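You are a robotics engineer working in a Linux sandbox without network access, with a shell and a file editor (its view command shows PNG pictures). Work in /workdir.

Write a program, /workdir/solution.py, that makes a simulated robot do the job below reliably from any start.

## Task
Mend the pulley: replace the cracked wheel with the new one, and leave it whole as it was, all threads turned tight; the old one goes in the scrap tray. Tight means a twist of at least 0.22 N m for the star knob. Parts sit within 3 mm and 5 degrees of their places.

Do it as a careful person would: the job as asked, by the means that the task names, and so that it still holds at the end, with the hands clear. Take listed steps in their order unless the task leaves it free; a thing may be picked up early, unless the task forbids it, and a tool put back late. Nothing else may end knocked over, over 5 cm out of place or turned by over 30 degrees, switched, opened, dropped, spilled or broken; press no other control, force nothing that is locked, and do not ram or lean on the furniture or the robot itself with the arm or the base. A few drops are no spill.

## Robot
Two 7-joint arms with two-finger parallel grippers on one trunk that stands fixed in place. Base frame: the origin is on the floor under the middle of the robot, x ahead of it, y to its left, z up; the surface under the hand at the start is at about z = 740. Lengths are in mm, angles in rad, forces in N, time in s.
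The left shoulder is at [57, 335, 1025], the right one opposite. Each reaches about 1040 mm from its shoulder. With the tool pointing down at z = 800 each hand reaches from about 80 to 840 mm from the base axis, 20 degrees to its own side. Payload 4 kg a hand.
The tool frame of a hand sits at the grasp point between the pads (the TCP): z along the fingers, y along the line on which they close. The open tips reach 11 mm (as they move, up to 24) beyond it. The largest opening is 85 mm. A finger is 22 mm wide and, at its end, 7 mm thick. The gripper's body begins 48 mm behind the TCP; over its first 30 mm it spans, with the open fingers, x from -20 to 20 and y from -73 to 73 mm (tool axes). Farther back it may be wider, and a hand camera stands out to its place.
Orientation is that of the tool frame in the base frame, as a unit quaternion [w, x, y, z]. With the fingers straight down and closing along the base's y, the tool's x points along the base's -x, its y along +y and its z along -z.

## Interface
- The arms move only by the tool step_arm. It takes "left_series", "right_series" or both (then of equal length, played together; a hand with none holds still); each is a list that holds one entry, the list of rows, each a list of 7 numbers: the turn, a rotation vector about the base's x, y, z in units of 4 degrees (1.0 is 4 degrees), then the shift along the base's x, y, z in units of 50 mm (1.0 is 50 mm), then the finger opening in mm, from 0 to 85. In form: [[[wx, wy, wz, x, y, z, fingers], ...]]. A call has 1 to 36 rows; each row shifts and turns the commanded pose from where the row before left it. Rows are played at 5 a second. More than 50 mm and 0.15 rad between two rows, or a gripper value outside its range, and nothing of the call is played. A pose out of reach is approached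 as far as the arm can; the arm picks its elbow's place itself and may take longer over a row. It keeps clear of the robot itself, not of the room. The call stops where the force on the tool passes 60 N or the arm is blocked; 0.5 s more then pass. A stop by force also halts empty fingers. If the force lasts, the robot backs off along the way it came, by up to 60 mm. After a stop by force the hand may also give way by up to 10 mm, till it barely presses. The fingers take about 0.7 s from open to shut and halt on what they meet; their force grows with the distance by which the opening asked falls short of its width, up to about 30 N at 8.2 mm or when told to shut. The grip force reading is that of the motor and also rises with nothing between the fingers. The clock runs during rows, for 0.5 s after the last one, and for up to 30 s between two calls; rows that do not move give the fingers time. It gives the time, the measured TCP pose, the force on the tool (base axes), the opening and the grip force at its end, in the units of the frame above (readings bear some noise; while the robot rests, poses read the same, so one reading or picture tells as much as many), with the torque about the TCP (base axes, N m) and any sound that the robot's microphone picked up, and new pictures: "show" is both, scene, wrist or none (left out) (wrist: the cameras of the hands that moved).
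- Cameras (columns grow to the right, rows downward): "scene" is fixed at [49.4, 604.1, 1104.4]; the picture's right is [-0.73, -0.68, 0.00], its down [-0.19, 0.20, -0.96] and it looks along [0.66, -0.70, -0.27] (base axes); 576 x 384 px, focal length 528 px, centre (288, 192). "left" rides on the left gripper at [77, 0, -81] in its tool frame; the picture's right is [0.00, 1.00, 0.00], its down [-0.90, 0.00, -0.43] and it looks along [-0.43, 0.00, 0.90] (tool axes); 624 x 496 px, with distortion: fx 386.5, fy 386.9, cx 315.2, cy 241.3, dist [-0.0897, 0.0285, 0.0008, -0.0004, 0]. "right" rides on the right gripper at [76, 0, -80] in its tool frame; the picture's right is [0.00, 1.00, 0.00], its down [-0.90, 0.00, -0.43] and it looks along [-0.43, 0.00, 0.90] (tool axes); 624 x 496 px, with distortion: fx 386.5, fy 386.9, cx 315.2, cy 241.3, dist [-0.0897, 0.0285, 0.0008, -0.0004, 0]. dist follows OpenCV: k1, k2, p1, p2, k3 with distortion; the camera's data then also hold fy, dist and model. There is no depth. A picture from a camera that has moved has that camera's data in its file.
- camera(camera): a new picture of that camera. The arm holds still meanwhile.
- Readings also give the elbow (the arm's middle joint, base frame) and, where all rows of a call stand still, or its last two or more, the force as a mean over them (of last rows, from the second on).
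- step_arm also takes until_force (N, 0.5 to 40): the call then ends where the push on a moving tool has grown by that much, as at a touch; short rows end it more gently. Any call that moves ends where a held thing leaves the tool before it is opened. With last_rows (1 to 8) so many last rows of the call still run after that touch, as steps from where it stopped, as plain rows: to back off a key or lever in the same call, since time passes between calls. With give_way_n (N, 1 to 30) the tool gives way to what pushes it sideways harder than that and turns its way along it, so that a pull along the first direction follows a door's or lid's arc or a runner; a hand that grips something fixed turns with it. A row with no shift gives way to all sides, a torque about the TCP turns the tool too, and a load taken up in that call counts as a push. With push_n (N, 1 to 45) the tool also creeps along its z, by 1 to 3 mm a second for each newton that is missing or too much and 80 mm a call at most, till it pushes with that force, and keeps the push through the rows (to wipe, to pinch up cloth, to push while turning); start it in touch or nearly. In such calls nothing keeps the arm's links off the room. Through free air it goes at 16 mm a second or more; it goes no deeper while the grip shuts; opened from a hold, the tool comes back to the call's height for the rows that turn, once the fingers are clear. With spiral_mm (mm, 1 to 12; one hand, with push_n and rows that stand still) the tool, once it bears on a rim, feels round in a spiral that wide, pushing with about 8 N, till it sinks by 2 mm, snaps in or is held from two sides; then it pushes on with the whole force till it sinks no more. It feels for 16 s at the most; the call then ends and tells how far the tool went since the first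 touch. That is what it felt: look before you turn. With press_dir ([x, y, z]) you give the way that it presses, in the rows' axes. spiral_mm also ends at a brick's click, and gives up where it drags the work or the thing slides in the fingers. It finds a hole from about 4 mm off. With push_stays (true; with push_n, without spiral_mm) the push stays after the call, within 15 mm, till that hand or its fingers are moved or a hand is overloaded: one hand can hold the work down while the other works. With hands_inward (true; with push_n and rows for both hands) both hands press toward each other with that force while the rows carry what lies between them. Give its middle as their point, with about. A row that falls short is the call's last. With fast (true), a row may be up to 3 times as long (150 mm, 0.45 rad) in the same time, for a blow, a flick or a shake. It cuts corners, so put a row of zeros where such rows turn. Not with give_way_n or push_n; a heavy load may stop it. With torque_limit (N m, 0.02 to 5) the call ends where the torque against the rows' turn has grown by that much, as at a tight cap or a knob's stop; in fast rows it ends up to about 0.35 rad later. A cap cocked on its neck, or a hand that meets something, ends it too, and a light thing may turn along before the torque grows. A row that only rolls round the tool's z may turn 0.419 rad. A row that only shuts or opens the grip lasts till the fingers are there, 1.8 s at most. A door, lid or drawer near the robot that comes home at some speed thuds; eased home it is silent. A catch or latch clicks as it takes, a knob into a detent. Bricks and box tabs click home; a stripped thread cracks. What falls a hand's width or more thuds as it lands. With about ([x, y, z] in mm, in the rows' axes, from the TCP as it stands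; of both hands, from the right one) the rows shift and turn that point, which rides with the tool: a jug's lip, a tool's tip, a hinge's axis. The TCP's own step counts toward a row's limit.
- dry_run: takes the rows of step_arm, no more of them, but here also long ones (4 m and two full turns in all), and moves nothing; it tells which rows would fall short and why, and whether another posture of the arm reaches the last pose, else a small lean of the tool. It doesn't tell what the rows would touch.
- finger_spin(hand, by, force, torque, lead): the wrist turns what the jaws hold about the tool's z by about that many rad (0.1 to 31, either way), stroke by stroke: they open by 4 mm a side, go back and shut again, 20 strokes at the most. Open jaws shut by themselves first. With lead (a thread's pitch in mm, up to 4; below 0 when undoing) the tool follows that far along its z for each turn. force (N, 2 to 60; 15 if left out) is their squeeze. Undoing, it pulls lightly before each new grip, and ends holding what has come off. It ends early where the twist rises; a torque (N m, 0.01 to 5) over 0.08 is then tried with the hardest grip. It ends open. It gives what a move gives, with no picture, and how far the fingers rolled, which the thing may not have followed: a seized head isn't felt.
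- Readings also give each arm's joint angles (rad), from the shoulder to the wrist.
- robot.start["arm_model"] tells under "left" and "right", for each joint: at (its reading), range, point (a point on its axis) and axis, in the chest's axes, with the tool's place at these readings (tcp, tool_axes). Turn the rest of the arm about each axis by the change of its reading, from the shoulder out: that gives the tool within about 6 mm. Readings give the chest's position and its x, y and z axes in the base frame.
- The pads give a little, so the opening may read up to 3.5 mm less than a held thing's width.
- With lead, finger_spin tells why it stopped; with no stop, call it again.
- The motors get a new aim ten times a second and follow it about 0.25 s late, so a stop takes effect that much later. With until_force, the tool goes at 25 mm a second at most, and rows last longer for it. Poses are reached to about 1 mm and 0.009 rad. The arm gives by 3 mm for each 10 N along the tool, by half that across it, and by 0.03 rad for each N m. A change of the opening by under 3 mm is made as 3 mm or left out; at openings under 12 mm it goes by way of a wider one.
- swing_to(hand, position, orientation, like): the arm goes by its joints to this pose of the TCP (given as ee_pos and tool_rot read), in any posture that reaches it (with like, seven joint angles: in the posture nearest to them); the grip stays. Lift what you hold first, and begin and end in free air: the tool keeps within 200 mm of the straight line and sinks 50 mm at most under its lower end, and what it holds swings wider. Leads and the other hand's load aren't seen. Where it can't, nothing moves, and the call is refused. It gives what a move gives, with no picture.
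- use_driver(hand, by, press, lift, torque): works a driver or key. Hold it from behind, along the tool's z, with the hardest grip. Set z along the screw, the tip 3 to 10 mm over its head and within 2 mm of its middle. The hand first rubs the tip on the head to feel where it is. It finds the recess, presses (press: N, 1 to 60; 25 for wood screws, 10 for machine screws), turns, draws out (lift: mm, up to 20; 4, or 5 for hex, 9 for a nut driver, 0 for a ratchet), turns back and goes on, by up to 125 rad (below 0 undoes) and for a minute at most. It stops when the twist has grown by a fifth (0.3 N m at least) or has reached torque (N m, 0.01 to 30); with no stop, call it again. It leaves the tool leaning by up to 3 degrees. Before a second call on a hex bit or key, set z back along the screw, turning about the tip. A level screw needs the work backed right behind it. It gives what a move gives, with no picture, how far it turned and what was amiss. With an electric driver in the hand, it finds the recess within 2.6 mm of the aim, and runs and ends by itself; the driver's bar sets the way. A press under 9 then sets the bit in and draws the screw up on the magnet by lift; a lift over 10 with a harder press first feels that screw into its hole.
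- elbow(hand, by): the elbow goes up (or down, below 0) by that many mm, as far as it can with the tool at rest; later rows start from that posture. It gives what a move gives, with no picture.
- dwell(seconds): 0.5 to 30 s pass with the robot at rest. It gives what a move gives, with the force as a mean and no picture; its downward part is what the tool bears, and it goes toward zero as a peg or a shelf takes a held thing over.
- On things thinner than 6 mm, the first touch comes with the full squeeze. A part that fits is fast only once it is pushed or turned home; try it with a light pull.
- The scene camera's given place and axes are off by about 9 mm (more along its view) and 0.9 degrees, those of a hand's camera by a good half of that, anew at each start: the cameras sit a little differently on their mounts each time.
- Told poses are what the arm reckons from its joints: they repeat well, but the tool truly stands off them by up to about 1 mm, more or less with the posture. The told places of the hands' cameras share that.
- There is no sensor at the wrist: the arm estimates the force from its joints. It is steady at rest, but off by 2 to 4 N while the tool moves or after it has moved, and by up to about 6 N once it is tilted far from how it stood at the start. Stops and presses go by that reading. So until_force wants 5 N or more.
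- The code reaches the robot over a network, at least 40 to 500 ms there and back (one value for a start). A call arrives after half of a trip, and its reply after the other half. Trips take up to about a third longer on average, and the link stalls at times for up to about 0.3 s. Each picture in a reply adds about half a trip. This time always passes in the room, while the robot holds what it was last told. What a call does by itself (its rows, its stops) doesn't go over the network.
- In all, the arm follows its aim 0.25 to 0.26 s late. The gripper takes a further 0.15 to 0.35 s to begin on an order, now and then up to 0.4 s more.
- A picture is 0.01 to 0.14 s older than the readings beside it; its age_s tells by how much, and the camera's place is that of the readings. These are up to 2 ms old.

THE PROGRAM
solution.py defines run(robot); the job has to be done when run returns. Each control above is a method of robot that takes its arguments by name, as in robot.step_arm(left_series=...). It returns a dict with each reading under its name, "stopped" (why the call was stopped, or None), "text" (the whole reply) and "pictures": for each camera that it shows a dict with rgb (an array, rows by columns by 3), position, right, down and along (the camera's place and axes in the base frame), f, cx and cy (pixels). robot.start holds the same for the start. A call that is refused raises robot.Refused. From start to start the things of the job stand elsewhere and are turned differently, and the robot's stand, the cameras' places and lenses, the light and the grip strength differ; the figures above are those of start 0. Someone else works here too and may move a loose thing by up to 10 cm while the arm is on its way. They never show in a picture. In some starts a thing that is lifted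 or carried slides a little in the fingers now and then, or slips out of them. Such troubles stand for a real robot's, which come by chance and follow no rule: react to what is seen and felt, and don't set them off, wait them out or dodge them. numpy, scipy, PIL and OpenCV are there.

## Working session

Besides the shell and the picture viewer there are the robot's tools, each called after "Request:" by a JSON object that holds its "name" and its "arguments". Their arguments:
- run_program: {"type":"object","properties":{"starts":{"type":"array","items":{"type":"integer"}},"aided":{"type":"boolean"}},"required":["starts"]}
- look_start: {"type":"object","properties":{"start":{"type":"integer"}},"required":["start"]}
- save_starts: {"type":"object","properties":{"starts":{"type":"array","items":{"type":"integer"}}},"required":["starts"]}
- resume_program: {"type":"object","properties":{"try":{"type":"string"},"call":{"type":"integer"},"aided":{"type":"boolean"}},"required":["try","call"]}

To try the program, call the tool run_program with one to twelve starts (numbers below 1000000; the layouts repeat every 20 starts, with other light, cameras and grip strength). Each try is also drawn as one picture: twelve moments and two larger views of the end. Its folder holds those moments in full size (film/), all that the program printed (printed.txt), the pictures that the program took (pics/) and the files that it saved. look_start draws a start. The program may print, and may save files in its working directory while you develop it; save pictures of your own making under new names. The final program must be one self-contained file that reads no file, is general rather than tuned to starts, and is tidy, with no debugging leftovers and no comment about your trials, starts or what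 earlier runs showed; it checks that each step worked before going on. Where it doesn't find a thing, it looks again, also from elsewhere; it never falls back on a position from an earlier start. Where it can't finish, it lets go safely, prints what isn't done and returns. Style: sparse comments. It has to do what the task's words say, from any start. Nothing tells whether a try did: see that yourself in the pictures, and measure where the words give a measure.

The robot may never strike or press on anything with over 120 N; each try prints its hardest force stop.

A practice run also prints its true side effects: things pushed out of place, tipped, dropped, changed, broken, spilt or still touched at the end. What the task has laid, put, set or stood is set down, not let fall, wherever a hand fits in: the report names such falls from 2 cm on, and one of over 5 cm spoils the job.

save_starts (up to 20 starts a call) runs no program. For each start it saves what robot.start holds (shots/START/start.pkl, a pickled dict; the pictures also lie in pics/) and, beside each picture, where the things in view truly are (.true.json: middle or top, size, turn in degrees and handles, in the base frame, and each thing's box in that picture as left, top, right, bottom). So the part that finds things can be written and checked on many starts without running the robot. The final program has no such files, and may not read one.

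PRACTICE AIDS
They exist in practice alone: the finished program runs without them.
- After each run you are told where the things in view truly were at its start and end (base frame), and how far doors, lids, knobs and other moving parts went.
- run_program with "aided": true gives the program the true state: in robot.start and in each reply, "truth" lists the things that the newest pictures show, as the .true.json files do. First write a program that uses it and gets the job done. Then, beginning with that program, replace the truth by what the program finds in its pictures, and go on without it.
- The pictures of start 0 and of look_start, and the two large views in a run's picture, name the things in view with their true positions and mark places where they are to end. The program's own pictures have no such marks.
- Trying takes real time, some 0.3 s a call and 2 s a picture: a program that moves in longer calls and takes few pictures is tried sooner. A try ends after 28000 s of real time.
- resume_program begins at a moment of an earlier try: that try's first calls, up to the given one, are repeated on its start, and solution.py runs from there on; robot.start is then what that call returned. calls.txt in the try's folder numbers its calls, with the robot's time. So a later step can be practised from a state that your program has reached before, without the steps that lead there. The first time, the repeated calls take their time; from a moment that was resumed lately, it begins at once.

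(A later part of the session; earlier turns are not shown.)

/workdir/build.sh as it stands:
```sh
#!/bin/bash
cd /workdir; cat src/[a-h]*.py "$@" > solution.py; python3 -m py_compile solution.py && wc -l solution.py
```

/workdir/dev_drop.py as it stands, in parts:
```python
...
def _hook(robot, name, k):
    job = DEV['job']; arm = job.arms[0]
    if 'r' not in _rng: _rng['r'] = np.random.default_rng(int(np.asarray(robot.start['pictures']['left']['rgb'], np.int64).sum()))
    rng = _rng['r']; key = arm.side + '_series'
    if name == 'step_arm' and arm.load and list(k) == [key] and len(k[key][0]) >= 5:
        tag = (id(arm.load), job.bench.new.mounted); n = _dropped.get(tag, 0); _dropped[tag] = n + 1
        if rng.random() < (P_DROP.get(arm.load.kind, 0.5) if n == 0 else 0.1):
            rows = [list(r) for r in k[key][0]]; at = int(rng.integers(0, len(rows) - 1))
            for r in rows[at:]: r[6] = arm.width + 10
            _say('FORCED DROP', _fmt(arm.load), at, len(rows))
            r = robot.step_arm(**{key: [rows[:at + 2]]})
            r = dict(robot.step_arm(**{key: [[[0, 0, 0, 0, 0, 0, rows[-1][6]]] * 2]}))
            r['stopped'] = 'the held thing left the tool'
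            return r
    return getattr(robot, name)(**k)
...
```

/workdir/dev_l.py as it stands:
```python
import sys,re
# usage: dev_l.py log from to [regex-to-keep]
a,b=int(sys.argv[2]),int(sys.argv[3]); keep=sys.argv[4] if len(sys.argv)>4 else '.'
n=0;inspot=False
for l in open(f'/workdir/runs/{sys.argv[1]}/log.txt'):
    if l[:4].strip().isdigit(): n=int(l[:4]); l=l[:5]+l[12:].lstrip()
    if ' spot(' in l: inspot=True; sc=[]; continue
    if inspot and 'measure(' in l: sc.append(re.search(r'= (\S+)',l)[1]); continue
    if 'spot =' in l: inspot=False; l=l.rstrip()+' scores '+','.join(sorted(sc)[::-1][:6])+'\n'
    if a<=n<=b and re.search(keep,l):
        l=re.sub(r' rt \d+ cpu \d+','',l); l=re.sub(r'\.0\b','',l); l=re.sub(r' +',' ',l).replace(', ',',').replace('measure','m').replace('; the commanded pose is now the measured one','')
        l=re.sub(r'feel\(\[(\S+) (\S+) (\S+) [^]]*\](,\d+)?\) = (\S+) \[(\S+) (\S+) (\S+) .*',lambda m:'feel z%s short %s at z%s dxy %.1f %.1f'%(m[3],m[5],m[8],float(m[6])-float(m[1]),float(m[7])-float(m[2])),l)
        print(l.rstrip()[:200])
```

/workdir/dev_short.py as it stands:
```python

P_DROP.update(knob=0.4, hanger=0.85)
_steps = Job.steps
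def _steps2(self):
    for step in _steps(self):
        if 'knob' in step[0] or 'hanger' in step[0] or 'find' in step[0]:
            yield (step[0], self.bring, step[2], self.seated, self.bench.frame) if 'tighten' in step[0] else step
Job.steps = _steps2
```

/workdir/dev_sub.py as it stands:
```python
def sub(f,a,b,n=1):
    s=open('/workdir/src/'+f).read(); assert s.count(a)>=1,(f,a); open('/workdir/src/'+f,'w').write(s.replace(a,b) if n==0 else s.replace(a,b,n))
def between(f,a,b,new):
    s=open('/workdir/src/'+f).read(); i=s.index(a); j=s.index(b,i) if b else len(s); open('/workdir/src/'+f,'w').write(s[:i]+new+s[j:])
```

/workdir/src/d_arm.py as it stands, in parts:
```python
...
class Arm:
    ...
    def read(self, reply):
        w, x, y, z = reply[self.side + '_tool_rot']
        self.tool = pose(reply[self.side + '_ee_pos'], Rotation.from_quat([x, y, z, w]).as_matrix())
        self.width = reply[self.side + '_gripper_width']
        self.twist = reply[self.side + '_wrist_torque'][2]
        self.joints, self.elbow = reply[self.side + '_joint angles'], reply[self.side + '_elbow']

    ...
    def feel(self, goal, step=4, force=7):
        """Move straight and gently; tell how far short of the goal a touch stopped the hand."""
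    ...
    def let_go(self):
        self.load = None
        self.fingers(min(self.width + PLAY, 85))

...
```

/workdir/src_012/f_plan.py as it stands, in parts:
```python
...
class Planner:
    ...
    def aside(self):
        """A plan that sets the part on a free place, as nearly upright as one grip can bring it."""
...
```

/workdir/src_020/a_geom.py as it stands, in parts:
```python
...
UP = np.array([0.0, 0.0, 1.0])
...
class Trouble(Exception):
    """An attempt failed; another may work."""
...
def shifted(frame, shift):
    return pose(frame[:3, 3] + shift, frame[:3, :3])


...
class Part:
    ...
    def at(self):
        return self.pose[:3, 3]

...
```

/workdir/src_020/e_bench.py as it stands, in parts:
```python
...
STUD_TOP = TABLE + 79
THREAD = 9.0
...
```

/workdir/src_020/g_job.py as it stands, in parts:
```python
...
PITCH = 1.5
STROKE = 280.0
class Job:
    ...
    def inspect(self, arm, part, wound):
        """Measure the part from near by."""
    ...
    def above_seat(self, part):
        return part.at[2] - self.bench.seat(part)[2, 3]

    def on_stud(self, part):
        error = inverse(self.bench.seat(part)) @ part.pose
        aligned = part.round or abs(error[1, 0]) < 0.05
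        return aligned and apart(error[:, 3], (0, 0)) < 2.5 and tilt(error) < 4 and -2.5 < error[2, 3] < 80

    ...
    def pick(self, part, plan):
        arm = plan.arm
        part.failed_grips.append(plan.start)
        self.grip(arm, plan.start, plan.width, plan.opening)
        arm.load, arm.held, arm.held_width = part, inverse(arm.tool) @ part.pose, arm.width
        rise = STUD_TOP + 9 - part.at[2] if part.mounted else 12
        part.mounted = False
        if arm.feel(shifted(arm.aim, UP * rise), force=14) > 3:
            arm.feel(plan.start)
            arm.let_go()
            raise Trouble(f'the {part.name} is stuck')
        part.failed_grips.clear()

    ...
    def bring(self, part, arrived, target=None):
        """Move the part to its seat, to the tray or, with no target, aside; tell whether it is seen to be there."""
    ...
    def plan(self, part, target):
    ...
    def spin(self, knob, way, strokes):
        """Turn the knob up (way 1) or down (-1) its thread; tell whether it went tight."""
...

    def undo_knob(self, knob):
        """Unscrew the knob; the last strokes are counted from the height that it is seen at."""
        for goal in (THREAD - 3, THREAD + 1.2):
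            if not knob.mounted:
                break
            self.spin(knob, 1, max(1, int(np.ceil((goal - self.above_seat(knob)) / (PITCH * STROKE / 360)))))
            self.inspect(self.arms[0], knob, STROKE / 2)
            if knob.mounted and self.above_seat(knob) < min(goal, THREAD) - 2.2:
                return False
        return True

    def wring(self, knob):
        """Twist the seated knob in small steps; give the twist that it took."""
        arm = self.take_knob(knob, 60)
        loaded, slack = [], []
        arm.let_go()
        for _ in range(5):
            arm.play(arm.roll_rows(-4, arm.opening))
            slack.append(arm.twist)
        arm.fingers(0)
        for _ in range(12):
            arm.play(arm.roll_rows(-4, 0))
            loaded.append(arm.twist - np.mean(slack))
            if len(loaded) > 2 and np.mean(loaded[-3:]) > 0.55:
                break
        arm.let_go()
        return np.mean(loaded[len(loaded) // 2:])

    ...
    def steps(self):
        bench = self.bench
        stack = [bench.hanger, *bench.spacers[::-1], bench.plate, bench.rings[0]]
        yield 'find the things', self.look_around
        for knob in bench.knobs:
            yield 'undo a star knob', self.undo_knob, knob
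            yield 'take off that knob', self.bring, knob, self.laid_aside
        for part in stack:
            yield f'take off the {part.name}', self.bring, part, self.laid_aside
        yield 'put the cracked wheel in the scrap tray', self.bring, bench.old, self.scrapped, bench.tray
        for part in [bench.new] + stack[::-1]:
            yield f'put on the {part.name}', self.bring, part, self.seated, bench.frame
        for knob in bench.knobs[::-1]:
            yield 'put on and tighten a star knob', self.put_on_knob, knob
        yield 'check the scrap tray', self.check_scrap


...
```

Request:
{"name": "run_program", "arguments": {"starts": [80,81,82,83,86,87,89,91,92,95,96,97], "aided": true}}

```text
start 80: the program ran to its end; ended at 588 s after 311 calls; force stops 0; side effects: none; picture: runs/022_start80/film.png
truly, at the start (base frame, mm): side plate middle [645.0, 90.0, 796.0], turned -90.0 degrees; hanger middle [645.0, 90.0, 824.0], turned -90.0 degrees; wheel middle [645.0, 148.0, 764.0], turned -90.0 degrees; spacer middle [645.0, 148.0, 798.0], turned -90.0 degrees; wheel middle [643.0, 301.0, 756.0], turned -154.0 degrees; spacer middle [645.0, 32.0, 798.0], turned -90.0 degrees; star knob middle [645.0, 148.0, 819.0], turned -90.0 degrees; star knob middle [645.0, 32.0, 819.0], turned -90.0 degrees; cracked wheel middle [645.0, 32.0, 764.0], turned -90.0 degrees; scrap tray top [640.0, -200.0, 744.0], turned -90.0 degrees; scrap tray middle [640.0, -200.0, 757.0], turned -90.0 degrees; pulley frame middle [645.0, 90.0, 780.0], turned -90.0 degrees; locking comb middle [560.0, 545.0, 763.0], turned 0.0 degrees
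truly, at the end (base frame, mm): side plate middle [645.0, 91.0, 796.0], turned -90.0 degrees; hanger middle [644.0, 91.0, 824.0], turned -90.0 degrees; wheel middle [644.0, 149.0, 764.0], turned -90.0 degrees; spacer middle [644.0, 149.0, 798.0], turned -89.0 degrees; wheel middle [643.0, 301.0, 756.0], turned -154.0 degrees; star knob middle [644.0, 149.0, 828.0], turned -93.0 degrees; star knob middle [645.0, 33.0, 828.0], turned -179.0 degrees; cracked wheel middle [645.0, 33.0, 764.0], turned -90.0 degrees; scrap tray top [640.0, -200.0, 744.0], turned -90.0 degrees; locking comb middle [560.0, 545.0, 763.0], turned 0.0 degrees; scrap tray middle [640.0, -200.0, 757.0], turned -90.0 degrees

start 81: the program ran to its end; ended at 844 s after 454 calls; force stops 0; side effects: none; picture: runs/022_start81/film.png
truly, at the start (base frame, mm): side plate middle [695.0, 140.0, 796.0], turned -90.0 degrees; hanger middle [695.0, 140.0, 824.0], turned -90.0 degrees; wheel middle [695.0, 198.0, 764.0], turned -90.0 degrees; spacer middle [695.0, 198.0, 798.0], turned -90.0 degrees; wheel middle [755.0, 421.0, 756.0], turned 42.0 degrees; spacer middle [695.0, 82.0, 798.0], turned -90.0 degrees; star knob middle [695.0, 198.0, 819.0], turned -90.0 degrees; star knob middle [695.0, 82.0, 819.0], turned -90.0 degrees; cracked wheel middle [695.0, 82.0, 764.0], turned -90.0 degrees; scrap tray top [690.0, -150.0, 744.0], turned -90.0 degrees; scrap tray middle [690.0, -150.0, 757.0], turned -90.0 degrees; locking comb middle [610.0, 595.0, 763.0], turned 0.0 degrees; pulley frame middle [695.0, 140.0, 780.0], turned -90.0 degrees
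truly, at the end (base frame, mm): side plate middle [695.0, 140.0, 796.0], turned -90.0 degrees; hanger middle [695.0, 140.0, 824.0], turned -90.0 degrees; wheel middle [695.0, 198.0, 764.0], turned -90.0 degrees; wheel middle [755.0, 421.0, 756.0], turned 42.0 degrees; star knob middle [695.0, 198.0, 828.0], turned -56.0 degrees; star knob middle [694.0, 82.0, 828.0], turned -86.0 degrees; cracked wheel middle [694.0, 82.0, 764.0], turned -90.0 degrees; scrap tray top [690.0, -150.0, 744.0], turned -90.0 degrees; locking comb middle [610.0, 595.0, 763.0], turned 0.0 degrees
Trying again: the star knob slipped out of the fingers.
Trying again: the hanger slipped out of the fingers.
Trying again: the hanger slipped out of the fingers.

start 82: the program ran to its end; ended at 795 s after 388 calls; force stops 0; side effects: none; picture: runs/022_start82/film.png
truly, at the start (base frame, mm): side plate middle [545.0, 40.0, 796.0], turned -90.0 degrees; hanger middle [545.0, 40.0, 824.0], turned -90.0 degrees; wheel middle [545.0, 98.0, 764.0], turned -90.0 degrees; spacer middle [545.0, 98.0, 798.0], turned -90.0 degrees; wheel middle [615.0, 339.0, 756.0], turned -117.0 degrees; spacer middle [545.0, -18.0, 798.0], turned -90.0 degrees; star knob middle [545.0, 98.0, 819.0], turned -90.0 degrees; star knob middle [545.0, -18.0, 819.0], turned -90.0 degrees; cracked wheel middle [545.0, -18.0, 764.0], turned -90.0 degrees; scrap tray top [540.0, -250.0, 744.0], turned -90.0 degrees; pulley frame middle [545.0, 40.0, 780.0], turned -90.0 degrees; scrap tray middle [540.0, -250.0, 757.0], turned -90.0 degrees; locking comb middle [460.0, 495.0, 763.0], turned 0.0 degrees
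truly, at the end (base frame, mm): side plate middle [545.0, 39.0, 796.0], turned -90.0 degrees; hanger middle [545.0, 40.0, 824.0], turned -90.0 degrees; wheel middle [544.0, 97.0, 764.0], turned -90.0 degrees; spacer middle [544.0, 97.0, 798.0], turned -90.0 degrees; wheel middle [615.0, 339.0, 756.0], turned -117.0 degrees; star knob middle [544.0, 97.0, 828.0], turned -29.0 degrees; star knob middle [545.0, -19.0, 828.0], turned -157.0 degrees; cracked wheel middle [545.0, -19.0, 764.0], turned -90.0 degrees; scrap tray top [540.0, -251.0, 744.0], turned -90.0 degrees; locking comb middle [460.0, 495.0, 763.0], turned 0.0 degrees; scrap tray middle [540.0, -251.0, 757.0], turned -90.0 degrees; pulley frame middle [544.0, 39.0, 780.0], turned -90.0 degrees
Trying again: the star knob slipped out of the fingers.
Trying again: the star knob slipped out of the fingers.
Trying again: the hanger slipped out of the fingers.

start 83: the program ran to its end; ended at 824 s after 448 calls; force stops 0; side effects: none; picture: runs/022_start83/film.png
truly, at the start (base frame, mm): side plate middle [645.0, 90.0, 796.0], turned -90.0 degrees; hanger middle [645.0, 90.0, 824.0], turned -90.0 degrees; wheel middle [645.0, 148.0, 764.0], turned -90.0 degrees; spacer middle [645.0, 148.0, 798.0], turned -90.0 degrees; wheel middle [650.0, 296.0, 756.0], turned -171.0 degrees; spacer middle [645.0, 32.0, 798.0], turned -90.0 degrees; star knob middle [645.0, 148.0, 819.0], turned -90.0 degrees; star knob middle [645.0, 32.0, 819.0], turned -90.0 degrees; cracked wheel middle [645.0, 32.0, 764.0], turned -90.0 degrees; scrap tray top [640.0, -200.0, 744.0], turned -90.0 degrees; scrap tray middle [640.0, -200.0, 757.0], turned -90.0 degrees; locking comb middle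 [560.0, 545.0, 763.0], turned 0.0 degrees; pulley frame middle [645.0, 90.0, 780.0], turned -90.0 degrees
truly, at the end (base frame, mm): side plate middle [645.0, 90.0, 796.0], turned -90.0 degrees; hanger middle [645.0, 89.0, 824.0], turned -90.0 degrees; wheel middle [644.0, 148.0, 764.0], turned -90.0 degrees; spacer middle [644.0, 148.0, 798.0], turned -90.0 degrees; wheel middle [650.0, 296.0, 756.0], turned -171.0 degrees; star knob middle [644.0, 148.0, 828.0], turned -92.0 degrees; star knob middle [645.0, 32.0, 828.0], turned -32.0 degrees; cracked wheel middle [645.0, 32.0, 764.0], turned -90.0 degrees; scrap tray top [640.0, -204.0, 744.0], turned -89.0 degrees; locking comb middle [560.0, 545.0, 763.0], turned 0.0 degrees; scrap tray middle [640.0, -204.0, 757.0], turned -89.0 degrees
Trying again: the star knob slipped out of the fingers.
Trying again: the hanger slipped out of the fingers.
Trying again: the star knob slipped out of the fingers.

start 86: the program ran to its end; ended at 976 s after 539 calls; force stops 0; side effects: none; picture: runs/022_start86/film.png
truly, at the start (base frame, mm): side plate middle [595.0, 90.0, 796.0], turned -90.0 degrees; hanger middle [595.0, 90.0, 824.0], turned -90.0 degrees; wheel middle [595.0, 148.0, 764.0], turned -90.0 degrees; spacer middle [595.0, 148.0, 798.0], turned -90.0 degrees; wheel middle [623.0, 401.0, 756.0], turned -134.0 degrees; spacer middle [595.0, 32.0, 798.0], turned -90.0 degrees; star knob middle [595.0, 148.0, 819.0], turned -90.0 degrees; star knob middle [595.0, 32.0, 819.0], turned -90.0 degrees; cracked wheel middle [595.0, 32.0, 764.0], turned -90.0 degrees; scrap tray top [590.0, -200.0, 744.0], turned -90.0 degrees; scrap tray middle [590.0, -200.0, 757.0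], turned -90.0 degrees; pulley frame middle [595.0, 90.0, 780.0], turned -90.0 degrees; leaflet middle [862.0, 175.0, 873.0], turned -76.0 degrees; locking comb middle [510.0, 545.0, 763.0], turned 0.0 degrees
truly, at the end (base frame, mm): side plate middle [595.0, 89.0, 796.0], turned -90.0 degrees; hanger middle [595.0, 89.0, 824.0], turned -89.0 degrees; wheel middle [594.0, 147.0, 764.0], turned -90.0 degrees; wheel middle [623.0, 401.0, 756.0], turned -134.0 degrees; star knob middle [594.0, 147.0, 828.0], turned -131.0 degrees; star knob middle [595.0, 31.0, 828.0], turned 122.0 degrees; cracked wheel middle [595.0, 31.0, 764.0], turned -90.0 degrees; scrap tray top [590.0, -203.0, 744.0], turned -90.0 degrees; locking comb middle [510.0, 545.0, 763.0], turned 0.0 degrees; scrap tray middle [590.0, -203.0, 757.0], turned -90.0 degrees; pulley frame middle [595.0, 89.0, 780.0], turned -90.0 degrees
r knob slipped out of the fingers.
Trying again: the star knob slipped out of the fingers.
Trying again: the hanger slipped out of the fingers.
Trying again: the star knob slipped out of the fingers.

start 87: the program ran to its end; ended at 709 s after 377 calls; force stops 0; side effects: none; picture: runs/022_start87/film.png
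truly, at the start (base frame, mm): side plate middle [595.0, -10.0, 796.0], turned -90.0 degrees; hanger middle [595.0, -10.0, 824.0], turned -90.0 degrees; wheel middle [595.0, 48.0, 764.0], turned -90.0 degrees; spacer middle [595.0, 48.0, 798.0], turned -90.0 degrees; wheel middle [552.0, 210.0, 756.0], turned -144.0 degrees; spacer middle [595.0, -68.0, 798.0], turned -90.0 degrees; star knob middle [595.0, 48.0, 819.0], turned -90.0 degrees; star knob middle [595.0, -68.0, 819.0], turned -90.0 degrees; cracked wheel middle [595.0, -68.0, 764.0], turned -90.0 degrees; scrap tray top [590.0, -300.0, 744.0], turned -90.0 degrees; scrap tray middle [590.0, -300.0, 757.0], turned -90.0 degrees; pulley frame middle [595.0, -10.0, 780.0], turned -90.0 degrees; locking comb middle [510.0, 445.0, 763.0], turned 0.0 degrees
truly, at the end (base frame, mm): side plate middle [595.0, -10.0, 796.0], turned -90.0 degrees; hanger middle [596.0, -10.0, 824.0], turned -90.0 degrees; wheel middle [595.0, 48.0, 764.0], turned -90.0 degrees; spacer middle [595.0, 48.0, 798.0], turned -90.0 degrees; wheel middle [552.0, 210.0, 756.0], turned -144.0 degrees; star knob middle [596.0, 48.0, 828.0], turned -83.0 degrees; star knob middle [596.0, -68.0, 828.0], turned -72.0 degrees; cracked wheel middle [596.0, -68.0, 764.0], turned -90.0 degrees; locking comb middle [510.0, 445.0, 763.0], turned 0.0 degrees; scrap tray middle [590.0, -300.0, 757.0], turned -90.0 degrees
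Trying again: the star knob slipped out of the fingers.
Trying again: the hanger slipped out of the fingers.

start 89: the program ran to its end; ended at 763 s after 365 calls; force stops 0; side effects: none; picture: runs/022_start89/film.png
truly, at the start (base frame, mm): side plate middle [595.0, 40.0, 796.0], turned -90.0 degrees; hanger middle [595.0, 40.0, 824.0], turned -90.0 degrees; wheel middle [595.0, 98.0, 764.0], turned -90.0 degrees; spacer middle [595.0, 98.0, 798.0], turned -90.0 degrees; wheel middle [672.0, 305.0, 756.0], turned -81.0 degrees; spacer middle [595.0, -18.0, 798.0], turned -90.0 degrees; star knob middle [595.0, 98.0, 819.0], turned -90.0 degrees; star knob middle [595.0, -18.0, 819.0], turned -90.0 degrees; cracked wheel middle [595.0, -18.0, 764.0], turned -90.0 degrees; scrap tray top [590.0, -250.0, 744.0], turned -90.0 degrees; scrap tray middle [590.0, -250.0, 757.0], turned -90.0 degrees; pulley frame middle [595.0, 40.0, 780.0], turned -90.0 degrees; leaflet middle [826.0, -14.0, 873.0], turned -91.0 degrees; locking comb middle [510.0, 495.0, 763.0], turned 0.0 degrees
truly, at the end (base frame, mm): side plate middle [594.0, 39.0, 796.0], turned -90.0 degrees; hanger middle [595.0, 39.0, 824.0], turned -90.0 degrees; wheel middle [594.0, 97.0, 764.0], turned -90.0 degrees; spacer middle [594.0, 97.0, 798.0], turned -90.0 degrees; wheel middle [672.0, 305.0, 756.0], turned -81.0 degrees; spacer middle [595.0, -19.0, 798.0], turned -90.0 degrees; star knob middle [594.0, 97.0, 828.0], turned -103.0 degrees; star knob middle [595.0, -19.0, 828.0], turned -38.0 degrees; cracked wheel middle [595.0, -19.0, 764.0], turned -90.0 degrees; scrap tray top [590.0, -252.0, 744.0], turned -91.0 degrees; locking comb middle [510.0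, 495.0, 763.0], turned 0.0 degrees; scrap tray middle [590.0, -252.0, 757.0], turned -91.0 degrees
Trying again: the star knob slipped out of the fingers.

start 91: the program ran to its end; ended at 739 s after 356 calls; force stops 0; side effects: none; picture: runs/022_start91/film.png
truly, at the start (base frame, mm): side plate middle [695.0, 140.0, 796.0], turned -90.0 degrees; hanger middle [695.0, 140.0, 824.0], turned -90.0 degrees; wheel middle [695.0, 198.0, 764.0], turned -90.0 degrees; spacer middle [695.0, 198.0, 798.0], turned -90.0 degrees; wheel middle [874.0, 371.0, 756.0], turned -82.0 degrees; spacer middle [695.0, 82.0, 798.0], turned -90.0 degrees; star knob middle [695.0, 198.0, 819.0], turned -90.0 degrees; star knob middle [695.0, 82.0, 819.0], turned -90.0 degrees; cracked wheel middle [695.0, 82.0, 764.0], turned -90.0 degrees; scrap tray top [690.0, -150.0, 744.0], turned -90.0 degrees; pulley frame middle [695.0, 140.0, 780.0], turned -90.0 degrees; scrap tray middle [690.0, -150.0, 757.0], turned -90.0 degrees
truly, at the end (base frame, mm): side plate middle [695.0, 140.0, 796.0], turned -90.0 degrees; hanger middle [695.0, 140.0, 824.0], turned -90.0 degrees; wheel middle [695.0, 198.0, 764.0], turned -90.0 degrees; spacer middle [695.0, 198.0, 798.0], turned -91.0 degrees; wheel middle [874.0, 371.0, 756.0], turned -82.0 degrees; spacer middle [695.0, 82.0, 798.0], turned -90.0 degrees; star knob middle [695.0, 198.0, 828.0], turned -99.0 degrees; star knob middle [695.0, 82.0, 828.0], turned -166.0 degrees; cracked wheel middle [695.0, 82.0, 764.0], turned -90.0 degrees; scrap tray top [690.0, -150.0, 744.0], turned -90.0 degrees
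Trying again: the hanger slipped out of the fingers.

start 92: the program ran to its end; ended at 800 s after 432 calls; force stops 0; side effects: none; picture: runs/022_start92/film.png
truly, at the start (base frame, mm): side plate middle [645.0, 40.0, 796.0], turned -90.0 degrees; hanger middle [645.0, 40.0, 824.0], turned -90.0 degrees; wheel middle [645.0, 98.0, 764.0], turned -90.0 degrees; spacer middle [645.0, 98.0, 798.0], turned -90.0 degrees; wheel middle [576.0, 327.0, 756.0], turned -179.0 degrees; spacer middle [645.0, -18.0, 798.0], turned -90.0 degrees; star knob middle [645.0, 98.0, 819.0], turned -90.0 degrees; star knob middle [645.0, -18.0, 819.0], turned -90.0 degrees; cracked wheel middle [645.0, -18.0, 764.0], turned -90.0 degrees; scrap tray top [640.0, -250.0, 744.0], turned -90.0 degrees; scrap tray middle [640.0, -250.0, 757.0], turned -90.0 degrees; pulley frame middle [645.0, 40.0, 780.0], turned -90.0 degrees
truly, at the end (base frame, mm): side plate middle [645.0, 39.0, 796.0], turned -90.0 degrees; hanger middle [646.0, 39.0, 824.0], turned -90.0 degrees; wheel middle [646.0, 98.0, 764.0], turned -90.0 degrees; spacer middle [645.0, 97.0, 798.0], turned -90.0 degrees; wheel middle [576.0, 327.0, 756.0], turned -179.0 degrees; star knob middle [646.0, 97.0, 828.0], turned -95.0 degrees; star knob middle [645.0, -19.0, 828.0], turned 176.0 degrees; cracked wheel middle [646.0, -19.0, 764.0], turned -90.0 degrees; locking comb middle [560.0, 495.0, 763.0], turned 0.0 degrees; scrap tray middle [640.0, -250.0, 757.0], turned -90.0 degrees
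the star knob slipped out of the fingers.
Trying again: the hanger slipped out of the fingers.
Trying again: the star knob slipped out of the fingers.
Trying again: the star knob is not where it was.

start 95: the program ran to its end; ended at 725 s after 321 calls; force stops 0; side effects: none; picture: runs/022_start95/film.png
truly, at the start (base frame, mm): side plate middle [695.0, -10.0, 796.0], turned -90.0 degrees; hanger middle [695.0, -10.0, 824.0], turned -90.0 degrees; wheel middle [695.0, 48.0, 764.0], turned -90.0 degrees; spacer middle [695.0, 48.0, 798.0], turned -90.0 degrees; wheel middle [758.0, 177.0, 756.0], turned 172.0 degrees; spacer middle [695.0, -68.0, 798.0], turned -90.0 degrees; star knob middle [695.0, 48.0, 819.0], turned -90.0 degrees; star knob middle [695.0, -68.0, 819.0], turned -90.0 degrees; cracked wheel middle [695.0, -68.0, 764.0], turned -90.0 degrees; scrap tray top [690.0, -300.0, 744.0], turned -90.0 degrees; scrap tray middle [690.0, -300.0, 757.0], turned -90.0 degrees; locking comb middle [610.0, 445.0, 763.0], turned 0.0 degrees; pulley frame middle [695.0, -10.0, 780.0], turned -90.0 degrees
truly, at the end (base frame, mm): side plate middle [694.0, -9.0, 796.0], turned -90.0 degrees; hanger middle [695.0, -9.0, 824.0], turned -90.0 degrees; wheel middle [694.0, 49.0, 764.0], turned -90.0 degrees; spacer middle [694.0, 49.0, 798.0], turned -90.0 degrees; wheel middle [758.0, 177.0, 756.0], turned 172.0 degrees; star knob middle [694.0, 49.0, 828.0], turned -86.0 degrees; star knob middle [695.0, -67.0, 828.0], turned 179.0 degrees; cracked wheel middle [695.0, -67.0, 764.0], turned -90.0 degrees; scrap tray top [690.0, -300.0, 744.0], turned -90.0 degrees; locking comb middle [610.0, 445.0, 763.0], turned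 0.0 degrees; scrap tray middle [690.0, -300.0, 757.0], turned -90.0 degrees
Trying again: the hanger slipped out of the fingers.

start 96: the program ran to its end; ended at 635 s after 330 calls; force stops 0; side effects: none; picture: runs/022_start96/film.png
truly, at the start (base frame, mm): side plate middle [545.0, 40.0, 796.0], turned -90.0 degrees; hanger middle [545.0, 40.0, 824.0], turned -90.0 degrees; wheel middle [545.0, 98.0, 764.0], turned -90.0 degrees; spacer middle [545.0, 98.0, 798.0], turned -90.0 degrees; wheel middle [403.0, 172.0, 756.0], turned 77.0 degrees; spacer middle [545.0, -18.0, 798.0], turned -90.0 degrees; star knob middle [545.0, 98.0, 819.0], turned -90.0 degrees; star knob middle [545.0, -18.0, 819.0], turned -90.0 degrees; cracked wheel middle [545.0, -18.0, 764.0], turned -90.0 degrees; scrap tray top [540.0, -250.0, 744.0], turned -90.0 degrees; leaflet middle [707.0, 117.0, 873.0], turned -89.0 degrees; pulley frame middle [545.0, 40.0, 780.0], turned -90.0 degrees; scrap tray middle [540.0, -250.0, 757.0], turned -90.0 degrees; locking comb middle [460.0, 495.0, 763.0], turned 0.0 degrees
truly, at the end (base frame, mm): side plate middle [545.0, 39.0, 796.0], turned -90.0 degrees; hanger middle [545.0, 39.0, 824.0], turned -90.0 degrees; wheel middle [545.0, 97.0, 764.0], turned -90.0 degrees; spacer middle [545.0, 97.0, 798.0], turned -90.0 degrees; wheel middle [403.0, 172.0, 756.0], turned 77.0 degrees; star knob middle [545.0, 97.0, 828.0], turned -110.0 degrees; star knob middle [546.0, -19.0, 828.0], turned 165.0 degrees; cracked wheel middle [545.0, -19.0, 764.0], turned -90.0 degrees; scrap tray top [540.0, -250.0, 744.0], turned -90.0 degrees; scrap tray middle [540.0, -250.0, 757.0], turned -90.0 degrees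; leaflet middle [707.0, 117.0, 873.0], turned -89.0 degrees; pulley frame middle [545.0, 39.0, 780.0], turned -90.0 degrees
Trying again: the star knob slipped out of the fingers.
Trying again: the hanger slipped out of the fingers.

start 97: the program ran to its end; ended at 1122 s after 565 calls; force stops 0; side effects: none; picture: runs/022_start97/film.png
truly, at the start (base frame, mm): side plate middle [695.0, 40.0, 796.0], turned -90.0 degrees; hanger middle [695.0, 40.0, 824.0], turned -90.0 degrees; wheel middle [695.0, 98.0, 764.0], turned -90.0 degrees; spacer middle [695.0, 98.0, 798.0], turned -90.0 degrees; wheel middle [691.0, 290.0, 756.0], turned -6.0 degrees; spacer middle [695.0, -18.0, 798.0], turned -90.0 degrees; star knob middle [695.0, 98.0, 819.0], turned -90.0 degrees; star knob middle [695.0, -18.0, 819.0], turned -90.0 degrees; cracked wheel middle [695.0, -18.0, 764.0], turned -90.0 degrees; scrap tray top [690.0, -250.0, 744.0], turned -90.0 degrees; scrap tray middle [690.0, -250.0, 757.0], turned -90.0 degrees
truly, at the end (base frame, mm): side plate middle [696.0, 49.0, 799.0], turned -90.0 degrees; hanger middle [696.0, 48.0, 827.0], turned -90.0 degrees; wheel middle [696.0, 108.0, 769.0], turned -90.0 degrees; spacer middle [696.0, 106.0, 804.0], turned -88.0 degrees; wheel middle [691.0, 290.0, 756.0], turned -6.0 degrees; spacer middle [696.0, -9.0, 800.0], turned -88.0 degrees; star knob middle [696.0, 106.0, 833.0], turned -94.0 degrees; star knob middle [696.0, -10.0, 829.0], turned -103.0 degrees; cracked wheel middle [696.0, -8.0, 766.0], turned -90.0 degrees; locking comb middle [610.0, 495.0, 763.0], turned 0.0 degrees; scrap tray middle [690.0, -250.0, 757.0], turned -90.0 degrees
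n: the star knob slipped out of the fingers.
Trying again: the star knob slipped out of the fingers.
Trying again: the hanger slipped out of the fingers.
Trying again: the hanger is not where it was.
```

```bash
cd /workdir && cp solution_020.py solution.py; python3 dev_drops.py 'knob|hanger' 022 | cut -c1-200 | head -60
```

```text
022:81 194 star knob 10 12 off tool [-75. 180. 816.] -> True (([-107,109,752.]),'180')
022:81 282 hanger 10 12 off tool [-180.    0.  818.] -> True (([-183,1,761.]),'0')
022:81 313 hanger 0 7 off tool [-185.  -64.  818.] -> True (([-187,-79,761.]),'0')
022:82 108 star knob 7 12 off tool [ -41. -167.  816.] -> True (([-42,-203,752.]),'180')
022:82 142 star knob 2 6 off tool [ -50. -190.  817.] -> True (([-42,-136,755.]),'23')
022:82 274 hanger 10 12 off tool [-180.    0.  816.] -> True (([-175,2,761.]),'0')
022:83 108 star knob 1 12 off tool [  0. -91. 846.] -> True (([-44,-183,752.]),'180')
022:83 272 hanger 7 12 off tool [-144.   -1.  828.] -> True (([-135,-1,761.]),'0')
022:83 391 star knob 7 12 on tool [  1. -88. 847.] -> True (([1,-102,806.]),'0')
022:86 108 star knob 3 12 off tool [   1. -124.  833.] -> True (([2,-199,752.]),'180')
022:86 252 star knob 2 12 off tool [ -0. 108. 836.] -> True (([4,97,806.]),'0')
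022:86 307 hanger 6 12 off tool [-127.    0.  830.] -> True (([-106,1,761.]),'0')
022:86 397 star knob 2 12 on tool [-19. 158. 814.] -> True (([-59,112,752.]),'180')
022:87 109 star knob 7 12 off tool [ -40. -167.  816.] -> True (([-24,-159,752.]),'0')
022:87 238 hanger 6 12 off tool [-126.   -0.  831.] -> True (([-105,0,761.]),'0')
022:89 108 star knob 3 12 off tool [  -2. -124.  834.] -> True (([120,-85,758.]),'90')
022:91 218 hanger 8 12 off tool [-162.    1.  822.] -> True (([-140,1,761.]),'0')
022:92 184 star knob 6 12 off tool [-26. 156. 816.] -> True (([-10,155,752.]),'0')
022:92 239 hanger 3 12 off tool [-72.  -1. 844.] -> True (([-91,2,761.]),'0')
022:92 330 star knob natural on tool [-71. 168. 816.] -> True (([-66,169,752.]),'0')
022:95 208 hanger 9 12 off tool [-179.   -0.  817.] -> True (([-161,-2,761.]),'0')
022:96 109 star knob 7 10 off tool [ -31. -175.  816.] -> True (([-12,-162,752.]),'0')
022:96 215 hanger 10 12 off tool [-194.  -20.  818.] -> True (([-195,-20,761.]),'0')
022:97 182 star knob 0 12 off tool [ -1.  74. 860.] -> True (([-1,58,828.]),'0')
022:97 213 star knob 1 11 off tool [  2.  88. 866.] -> True (([0,65,833.]),'2')
022:97 269 hanger 5 12 off tool [-105.    3.  834.] -> True (([-99,1,761.]),'0')
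Counter({'star knob': 15, 'hanger': 11})
```

```bash
cd /workdir && python3 dev_l.py 022_start97 170 262 | cut -c1-190 | head -60; awk '($1>=176 && $1<=183) || ($1>=207 && $1<=215)' runs/022_start97/raw.txt | sed 's/ q \[.*el \[[^]]*\]//' | cut -c1-220
```

```text
 172 m_pulley((#34,#35)) = 0.82 [694.5 39.3 740.2 h-89.7 t0] TRUE [694,40,780] h-90 t0 err [ 0.5 -0.7 -0.3]
 172 m(<star knobB>,(#34,#35)) = 0.70 [693.8 97.8 816.3 h-124.3 t0] TRUE [694,98,828] h-95 t0 err [-0.2 -0.2 0.3]
 172 undo_knob = True
 172 bring(<star knobB>,laid_aside)
 172 plan(<star knobB>,None) = plan(left [693.8 97.8 847.2 h119.6 t180] w140 -> [620 220 771 h120.3 t180] w131 False)
 178 m_pulley((#36,#37)) = 0.82 [694.5 39.4 740.2 h-89.7 t0] TRUE [694,40,780] h-90 t0 err [ 0.5 -0.6 -0.3]
 178 m(<star knobB>,(#36,#37)) = 0.70 [693.7 98 816.8 h-124.3 t0] TRUE [694,98,828] h-95 t0 err [-0.3 -0. 0.8]
 178 plan(<star knobB>,None) = plan(left [693.7 98 847.8 h119.7 t180] w140 -> [620 220 771 h120.3 t180] w131 False)
 178 pick(<star knobB>,plan(left [693.7 98 847.8 h119.7 t180] w140 -> [620 220 771 h120.3 t180] w131 False))
 180 feel z847.8 short 0 at z847.4 dxy 0.4 0.2
 182 feel z859 short 0 at z859.7 dxy 0.4 -0.2
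 182 lay_down(left,[620 220 740 h-123.7 t0])
 182 FORCED DROP <star knobB> 0 12
Trying again: the star knob slipped out of the fingers.
 183 withdraw()
 185 look_about([693.56 114.56 828.03])
 197 look_about = (#38,#39,#40,#41)
 197 spot = True [694.4 97.3 815.3 h-72 t0] TRUE [694,98,828] h-102 t0 err [ 0.4 -0.7 -0.7] scores 0.62,0.62,0.62,0.62,0.19
 203 m_pulley((#42,#43)) = 0.79 [694.2 39.4 740.1 h-89.7 t0] TRUE [694,40,780] h-90 t0 err [ 0.2 -0.6 -0.4]
 203 m(<star knobB>,(#42,#43)) = 0.65 [694.4 97.6 815.1 h-71.6 t0] TRUE [694,98,828] h-102 t0 err [ 0.4 -0.4 -0.9]
 203 bring(<star knobB>,laid_aside)
 203 plan(<star knobB>,None) = plan(left [694.4 97.6 846.1 h-139.9 t180] w-120 -> [620 220 771 h-119.7 t180] w-109 False)
 209 m_pulley((#44,#45)) = 0.85 [694.3 39.4 739.8 h-89.7 t0] TRUE [694,40,780] h-90 t0 err [ 0.3 -0.6 -0.7]
 209 m(<star knobB>,(#44,#45)) = 0.70 [694 97.4 815.6 h-71.8 t0] TRUE [694,98,828] h-102 t0 err [-0. -0.6 -0.4]
 209 plan(<star knobB>,None) = plan(left [694 97.4 846.5 h-140 t180] w-120 -> [620 220 771 h-119.7 t180] w-109 False)
 209 pick(<star knobB>,plan(left [694 97.4 846.5 h-140 t180] w-120 -> [620 220 771 h-119.7 t180] w-109 False))
 211 feel z846.5 short 0 at z846.1 dxy 0.4 -0.4
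 213 feel z859 short 0 at z853.8 dxy -0.7 0.2
 213 lay_down(left,[620 220 740 h-51.5 t0])
 213 FORCED DROP <star knobB> 1 11
Trying again: the star knob slipped out of the fingers.
 214 withdraw()
 217 look_about([697.32 127.06 835.09])
 229 look_about = (#46,#47,#48,#49)
 229 spot = True [695.1 104.1 820.5 h53.9 t0] TRUE [695,105,833] h-96 t2 err [ 0.1 -0.9 -0.5] scores 0.58,0.58,0.57,0.45,0.41,0.33
 235 m_pulley((#50,#51)) = 0.49 [695.9 47.4 741.6 h-90.5 t0] TRUE [696,48,783] h-91 t2 err [-0.1 -0.6 -1.9]
 235 m(<star knobB>,(#50,#51)) = 0.64 [694.9 104.7 821.6 h53.5 t0] TRUE [695,105,833] h-96 t2 err [-0.1 -0.3 0.6]
 235 bring(<star knobB>,laid_aside)
 235 plan(<star knobB>,None) = plan(left [694.9 104.7 852.6 h115.1 t180] w135 -> [620 220 771 h119.5 t180] w131 False)
 241 m_pulley((#52,#53)) = 0.50 [695.8 47.6 741.6 h-90.5 t0] TRUE [696,48,783] h-91 t2 err [-0.2 -0.4 -1.9]
 241 m(<star knobB>,(#52,#53)) = 0.63 [694.8 104.7 821.4 h53.5 t0] TRUE [695,105,833] h-96 t2 err [-0.2 -0.3 0.4]
 241 plan(<star knobB>,None) = plan(left [694.8 104.7 852.3 h114.9 t180] w134 -> [620 220 771 h119.5 t180] w131 False)
 241 pick(<star knobB>,plan(left [694.8 104.7 852.3 h114.9 t180] w134 -> [620 220 771 h119.5 t180] w131 False))
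 243 feel z852.3 short 0 at z852 dxy -0.2 -0.2
 245 feel z859 short 0 at z861.8 dxy 1.6 -0.4
 245 lay_down(left,[620 220 740 h58.1 t0])
 247 feel z785.1 short 0 at z785.3 dxy 0.1 -0.5
 249 inspect_load(left) = True held [ 0.36 0.1 31.12] ax [-0.3 -0. ] [620.2 219.8 754.7 h57.6 t0.3] TRUE [620,219,766] h-92 t2 err [0.2 0.7 0.7]
 252 feel z765.1 short 6.55 at z771.6 dxy 0.5 -0.8
 259 m(<star knobB>,(#55,#56)) = 0.81 [620.7 219.2 740.5 h58.5 t0] TRUE [621,219,752] h-92 t0 err [-0.3 0.2 0.5]
 259 bring = True
 259 bring(<hanger>,laid_aside)
 259 plan(<hanger>,None) = plan(left [695.8 47.6 837.3 h89.5 t180] w113 -> [520 40 772.7 h89.5 t180] w122 False)
176 455.4 left 4 {} [693.4, 97.4, 883.9] f [-0.8, 1.9, -0.1] tq [-0.29, -0.16, -0.01] w 85.2 0.0 
179 459.7 left 3 {} [693.8, 98.1, 871.9] f [0.1, 1.3, 0.2] tq [-0.1, -0.1, 0.06] w 48.4 0.0 
180 461.8 left 7 {'until_force': 7} [694.1, 98.2, 847.4] f [-0.5, 0.9, 1.1] tq [0.04, -0.09, 0.06] w 48.4 0.0 
181 463.1 left 1 {} [693.9, 97.7, 848.6] f [-0.7, 0.6, 0.8] tq [0.08, -0.16, -0.05] w 34.8 36.7 
182 464.4 left 3 {'until_force': 14} [694.1, 97.8, 859.7] f [-0.5, 0.6, -1.6] tq [0.07, -0.2, -0.09] w 34.8 36.9 
183 467.2 left 12 {} [693.8, 114.3, 859.8] f [-1.3, -1.3, 0.5] tq [0.29, -0.25, -0.17] w 44.9 0.5 the held thing left the tool
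207 505.3 left 5 {} [694.5, 97.4, 882.5] f [0.5, 1.0, -0.2] tq [0.02, 0.2, -0.05] w 84.8 0.0 
210 509.6 left 3 {} [693.8, 97.8, 870.5] f [1.1, 1.9, 0.9] tq [-0.03, 0.16, 0.17] w 48.8 0.0 
211 511.5 left 6 {'until_force': 7} [694.4, 97.0, 846.1] f [1.0, 2.7, 0.0] tq [-0.29, 0.09, -0.03] w 48.8 0.0 
212 513.4 left 1 {} [694.2, 97.5, 846.6] f [-0.2, 2.6, 0.4] tq [-0.06, 0.12, 0.04] w 34.4 36.8 
213 514.9 left 4 {'until_force': 14} [693.3, 97.6, 853.8] f [-0.1, 0.1, -11.5] tq [0.05, -0.03, -0.37] w 34.4 36.4 
214 517.4 left 11 {} [697.1, 127.9, 866.1] f [0.4, -6.2, 9.2] tq [-0.4, -0.4, -0.07] w 45.6 4.1 the held thing left the tool
215 519.4 left 1 {} [697.2, 128.0, 865.6] f [0.9, 1.3, -0.1] tq [-0.2, 0.26, -0.11] w 59.5 0.0 
```

```bash
cd /workdir && python3 - <<'E'
import re,glob,collections,numpy as np
res=collections.defaultdict(list)
for d in sorted(glob.glob('runs/0[12][1269]_*')):
    try: log=open(d+'/log.txt').read().split('\n'); raw={int(l.split()[0]):l for l in open(d+'/raw.txt')}
    except: continue
    if d[5:8]<'016': continue
    part=None;k=0
    for l in log:
        m=re.search(r' pick\(<(.*?)[AB]?>',l)
        if m: part=m[1];k=0
        m=re.search(r'^ *(\d+).* feel\(\[\S+ \S+ (\S+) [^]]*\]\) = (\S+) \[\S+ \S+ (\S+)',l)
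        if m and part and "14}" in raw.get(int(m[1]),''):
            n=int(m[1]); fz=float(re.search(r' f \[.*?, .*?, (.*?)\]',raw[n])[1])
            res[part].append((round(float(m[2])-float(m[4]),1),fz,d[5:],n)); part=None
for p,v in res.items():
    a=np.array([x[:2] for x in v]); print(p,len(v),'lag %.1f±%.1f fz %.1f±%.1f'%(a[:,0].mean(),a[:,0].std(),a[:,1].mean(),a[:,1].std()),[x[:2] for x in sorted(v)[-4:]],[x[:2] for x in sorted(v,key=lambda x:x[1])[:4]])
E
```

```text
star knob 176 lag -0.2±0.6 fz -1.0±1.5 [(0.8, -0.3), (0.9, -1.6), (0.9, 1.2), (5.2, -11.5)] [(5.2, -11.5), (0.4, -5.0), (-0.4, -4.0), (-0.1, -3.4)]
hanger 85 lag -0.2±0.5 fz -2.1±1.3 [(0.6, -3.7), (0.7, -2.4), (0.7, -2.0), (1.1, -0.1)] [(-0.4, -5.2), (-0.2, -4.9), (-0.3, -4.8), (-0.1, -4.7)]
spacer 89 lag -0.2±0.5 fz -0.5±1.3 [(0.6, 0.4), (0.7, -0.2), (0.9, -2.7), (0.9, -1.8)] [(-0.3, -3.6), (-0.1, -3.1), (0.5, -3.0), (0.6, -2.8)]
side plate 48 lag -0.2±0.5 fz -3.8±1.2 [(0.5, -3.8), (0.7, -6.5), (0.7, -4.0), (1.0, -4.7)] [(0.7, -6.5), (0.4, -6.5), (0.3, -6.4), (-0.3, -5.9)]
thrust ring 46 lag -0.3±0.5 fz -0.7±1.3 [(0.3, 0.2), (0.4, -0.6), (0.5, -2.6), (0.5, 0.0)] [(0.0, -4.6), (-1.0, -3.2), (-1.9, -2.8), (0.5, -2.6)]
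cracked wheel 22 lag -0.5±0.4 fz -2.2±1.3 [(0.0, -3.2), (0.1, -2.1), (0.1, -1.3), (0.4, -3.1)] [(-0.9, -4.0), (-0.3, -3.9), (-1.0, -3.8), (0.0, -3.2)]
new wheel 26 lag -0.1±0.4 fz -1.9±1.1 [(0.3, -1.8), (0.4, -1.6), (0.6, -1.8), (0.8, -1.3)] [(0.1, -4.2), (-0.1, -3.6), (0.2, -3.5), (-0.1, -3.4)]
```

```bash
cd /workdir && python3 - <<'E'
exec(open('dev_sub.py').read())
between('g_job.py',"        rise = STUD_TOP + 9 - part.at[2] if part.mounted else 12\n","            raise Trouble(f'the {part.name} is stuck')",
"""        lifted = shifted(arm.aim, UP * (STUD_TOP + 9 - part.at[2] if part.mounted else 12))
        part.mounted = False
        arm.feel(lifted, force=14)
        if arm.tool[2, 3] < lifted[2, 3] - 3:
            arm.feel(plan.start)
            arm.let_go()
            part.mounted = self.on_stud(part)
""")
between('g_job.py',"    def undo_knob(self, knob):","    def wring(",
'''    def take_off_knob(self, knob):
        """Unscrew the knob, counting the strokes from the height that it is seen at, and lay it aside."""
        for goal in (THREAD - 3, THREAD + 1.2):
            if not knob.mounted:
                break
            self.spin(knob, 1, max(1, int(np.ceil((goal - self.above_seat(knob)) / (PITCH * STROKE / 360)))))
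            self.inspect(self.arms[0], knob, STROKE / 2)
            if knob.mounted and self.above_seat(knob) < min(goal, THREAD) - 2.2:
                return False
        return self.bring(knob, self.laid_aside)

''')
sub('g_job.py',"""            yield 'undo a star knob', self.undo_knob, knob
            yield 'take off that knob', self.bring, knob, self.laid_aside
""","""            yield 'undo and take off a star knob', self.take_off_knob, knob
""")
E
sed -i 's/undo_knob/take_off_knob/' dev_log.py
sed -e "s/at = int(rng.integers(0, len(rows) - 1))/at = 0 if arm.load.kind == 'knob' else len(rows) - int(rng.integers(3, 6)) if arm.tool[0, 3] < job.bench.frame.at[0] - 60 else int(rng.integers(1, 3))/" -e "s/if n == 0 else 0.1/if n == 0 else 0/" dev_drop.py > dev_drop2.py
sed -e 's/knob=0.4, hanger=0.85/knob=0.8, hanger=1/' dev_short.py > dev_short2.py
timeout 200 python3 dev_mock.py q 0 15 | cut -c1-150; ./build.sh dev_log.py dev_drop2.py dev_short2.py
```

```text
0 lllllllrllllllll sim 806 calls 395 stretch 721.7 wound 141 cpu 5
15 rlrlrrrrl9rrrlrlr sim 861 calls 403 stretch 729.2 wound 153 cpu 5
1749 solution.py
```

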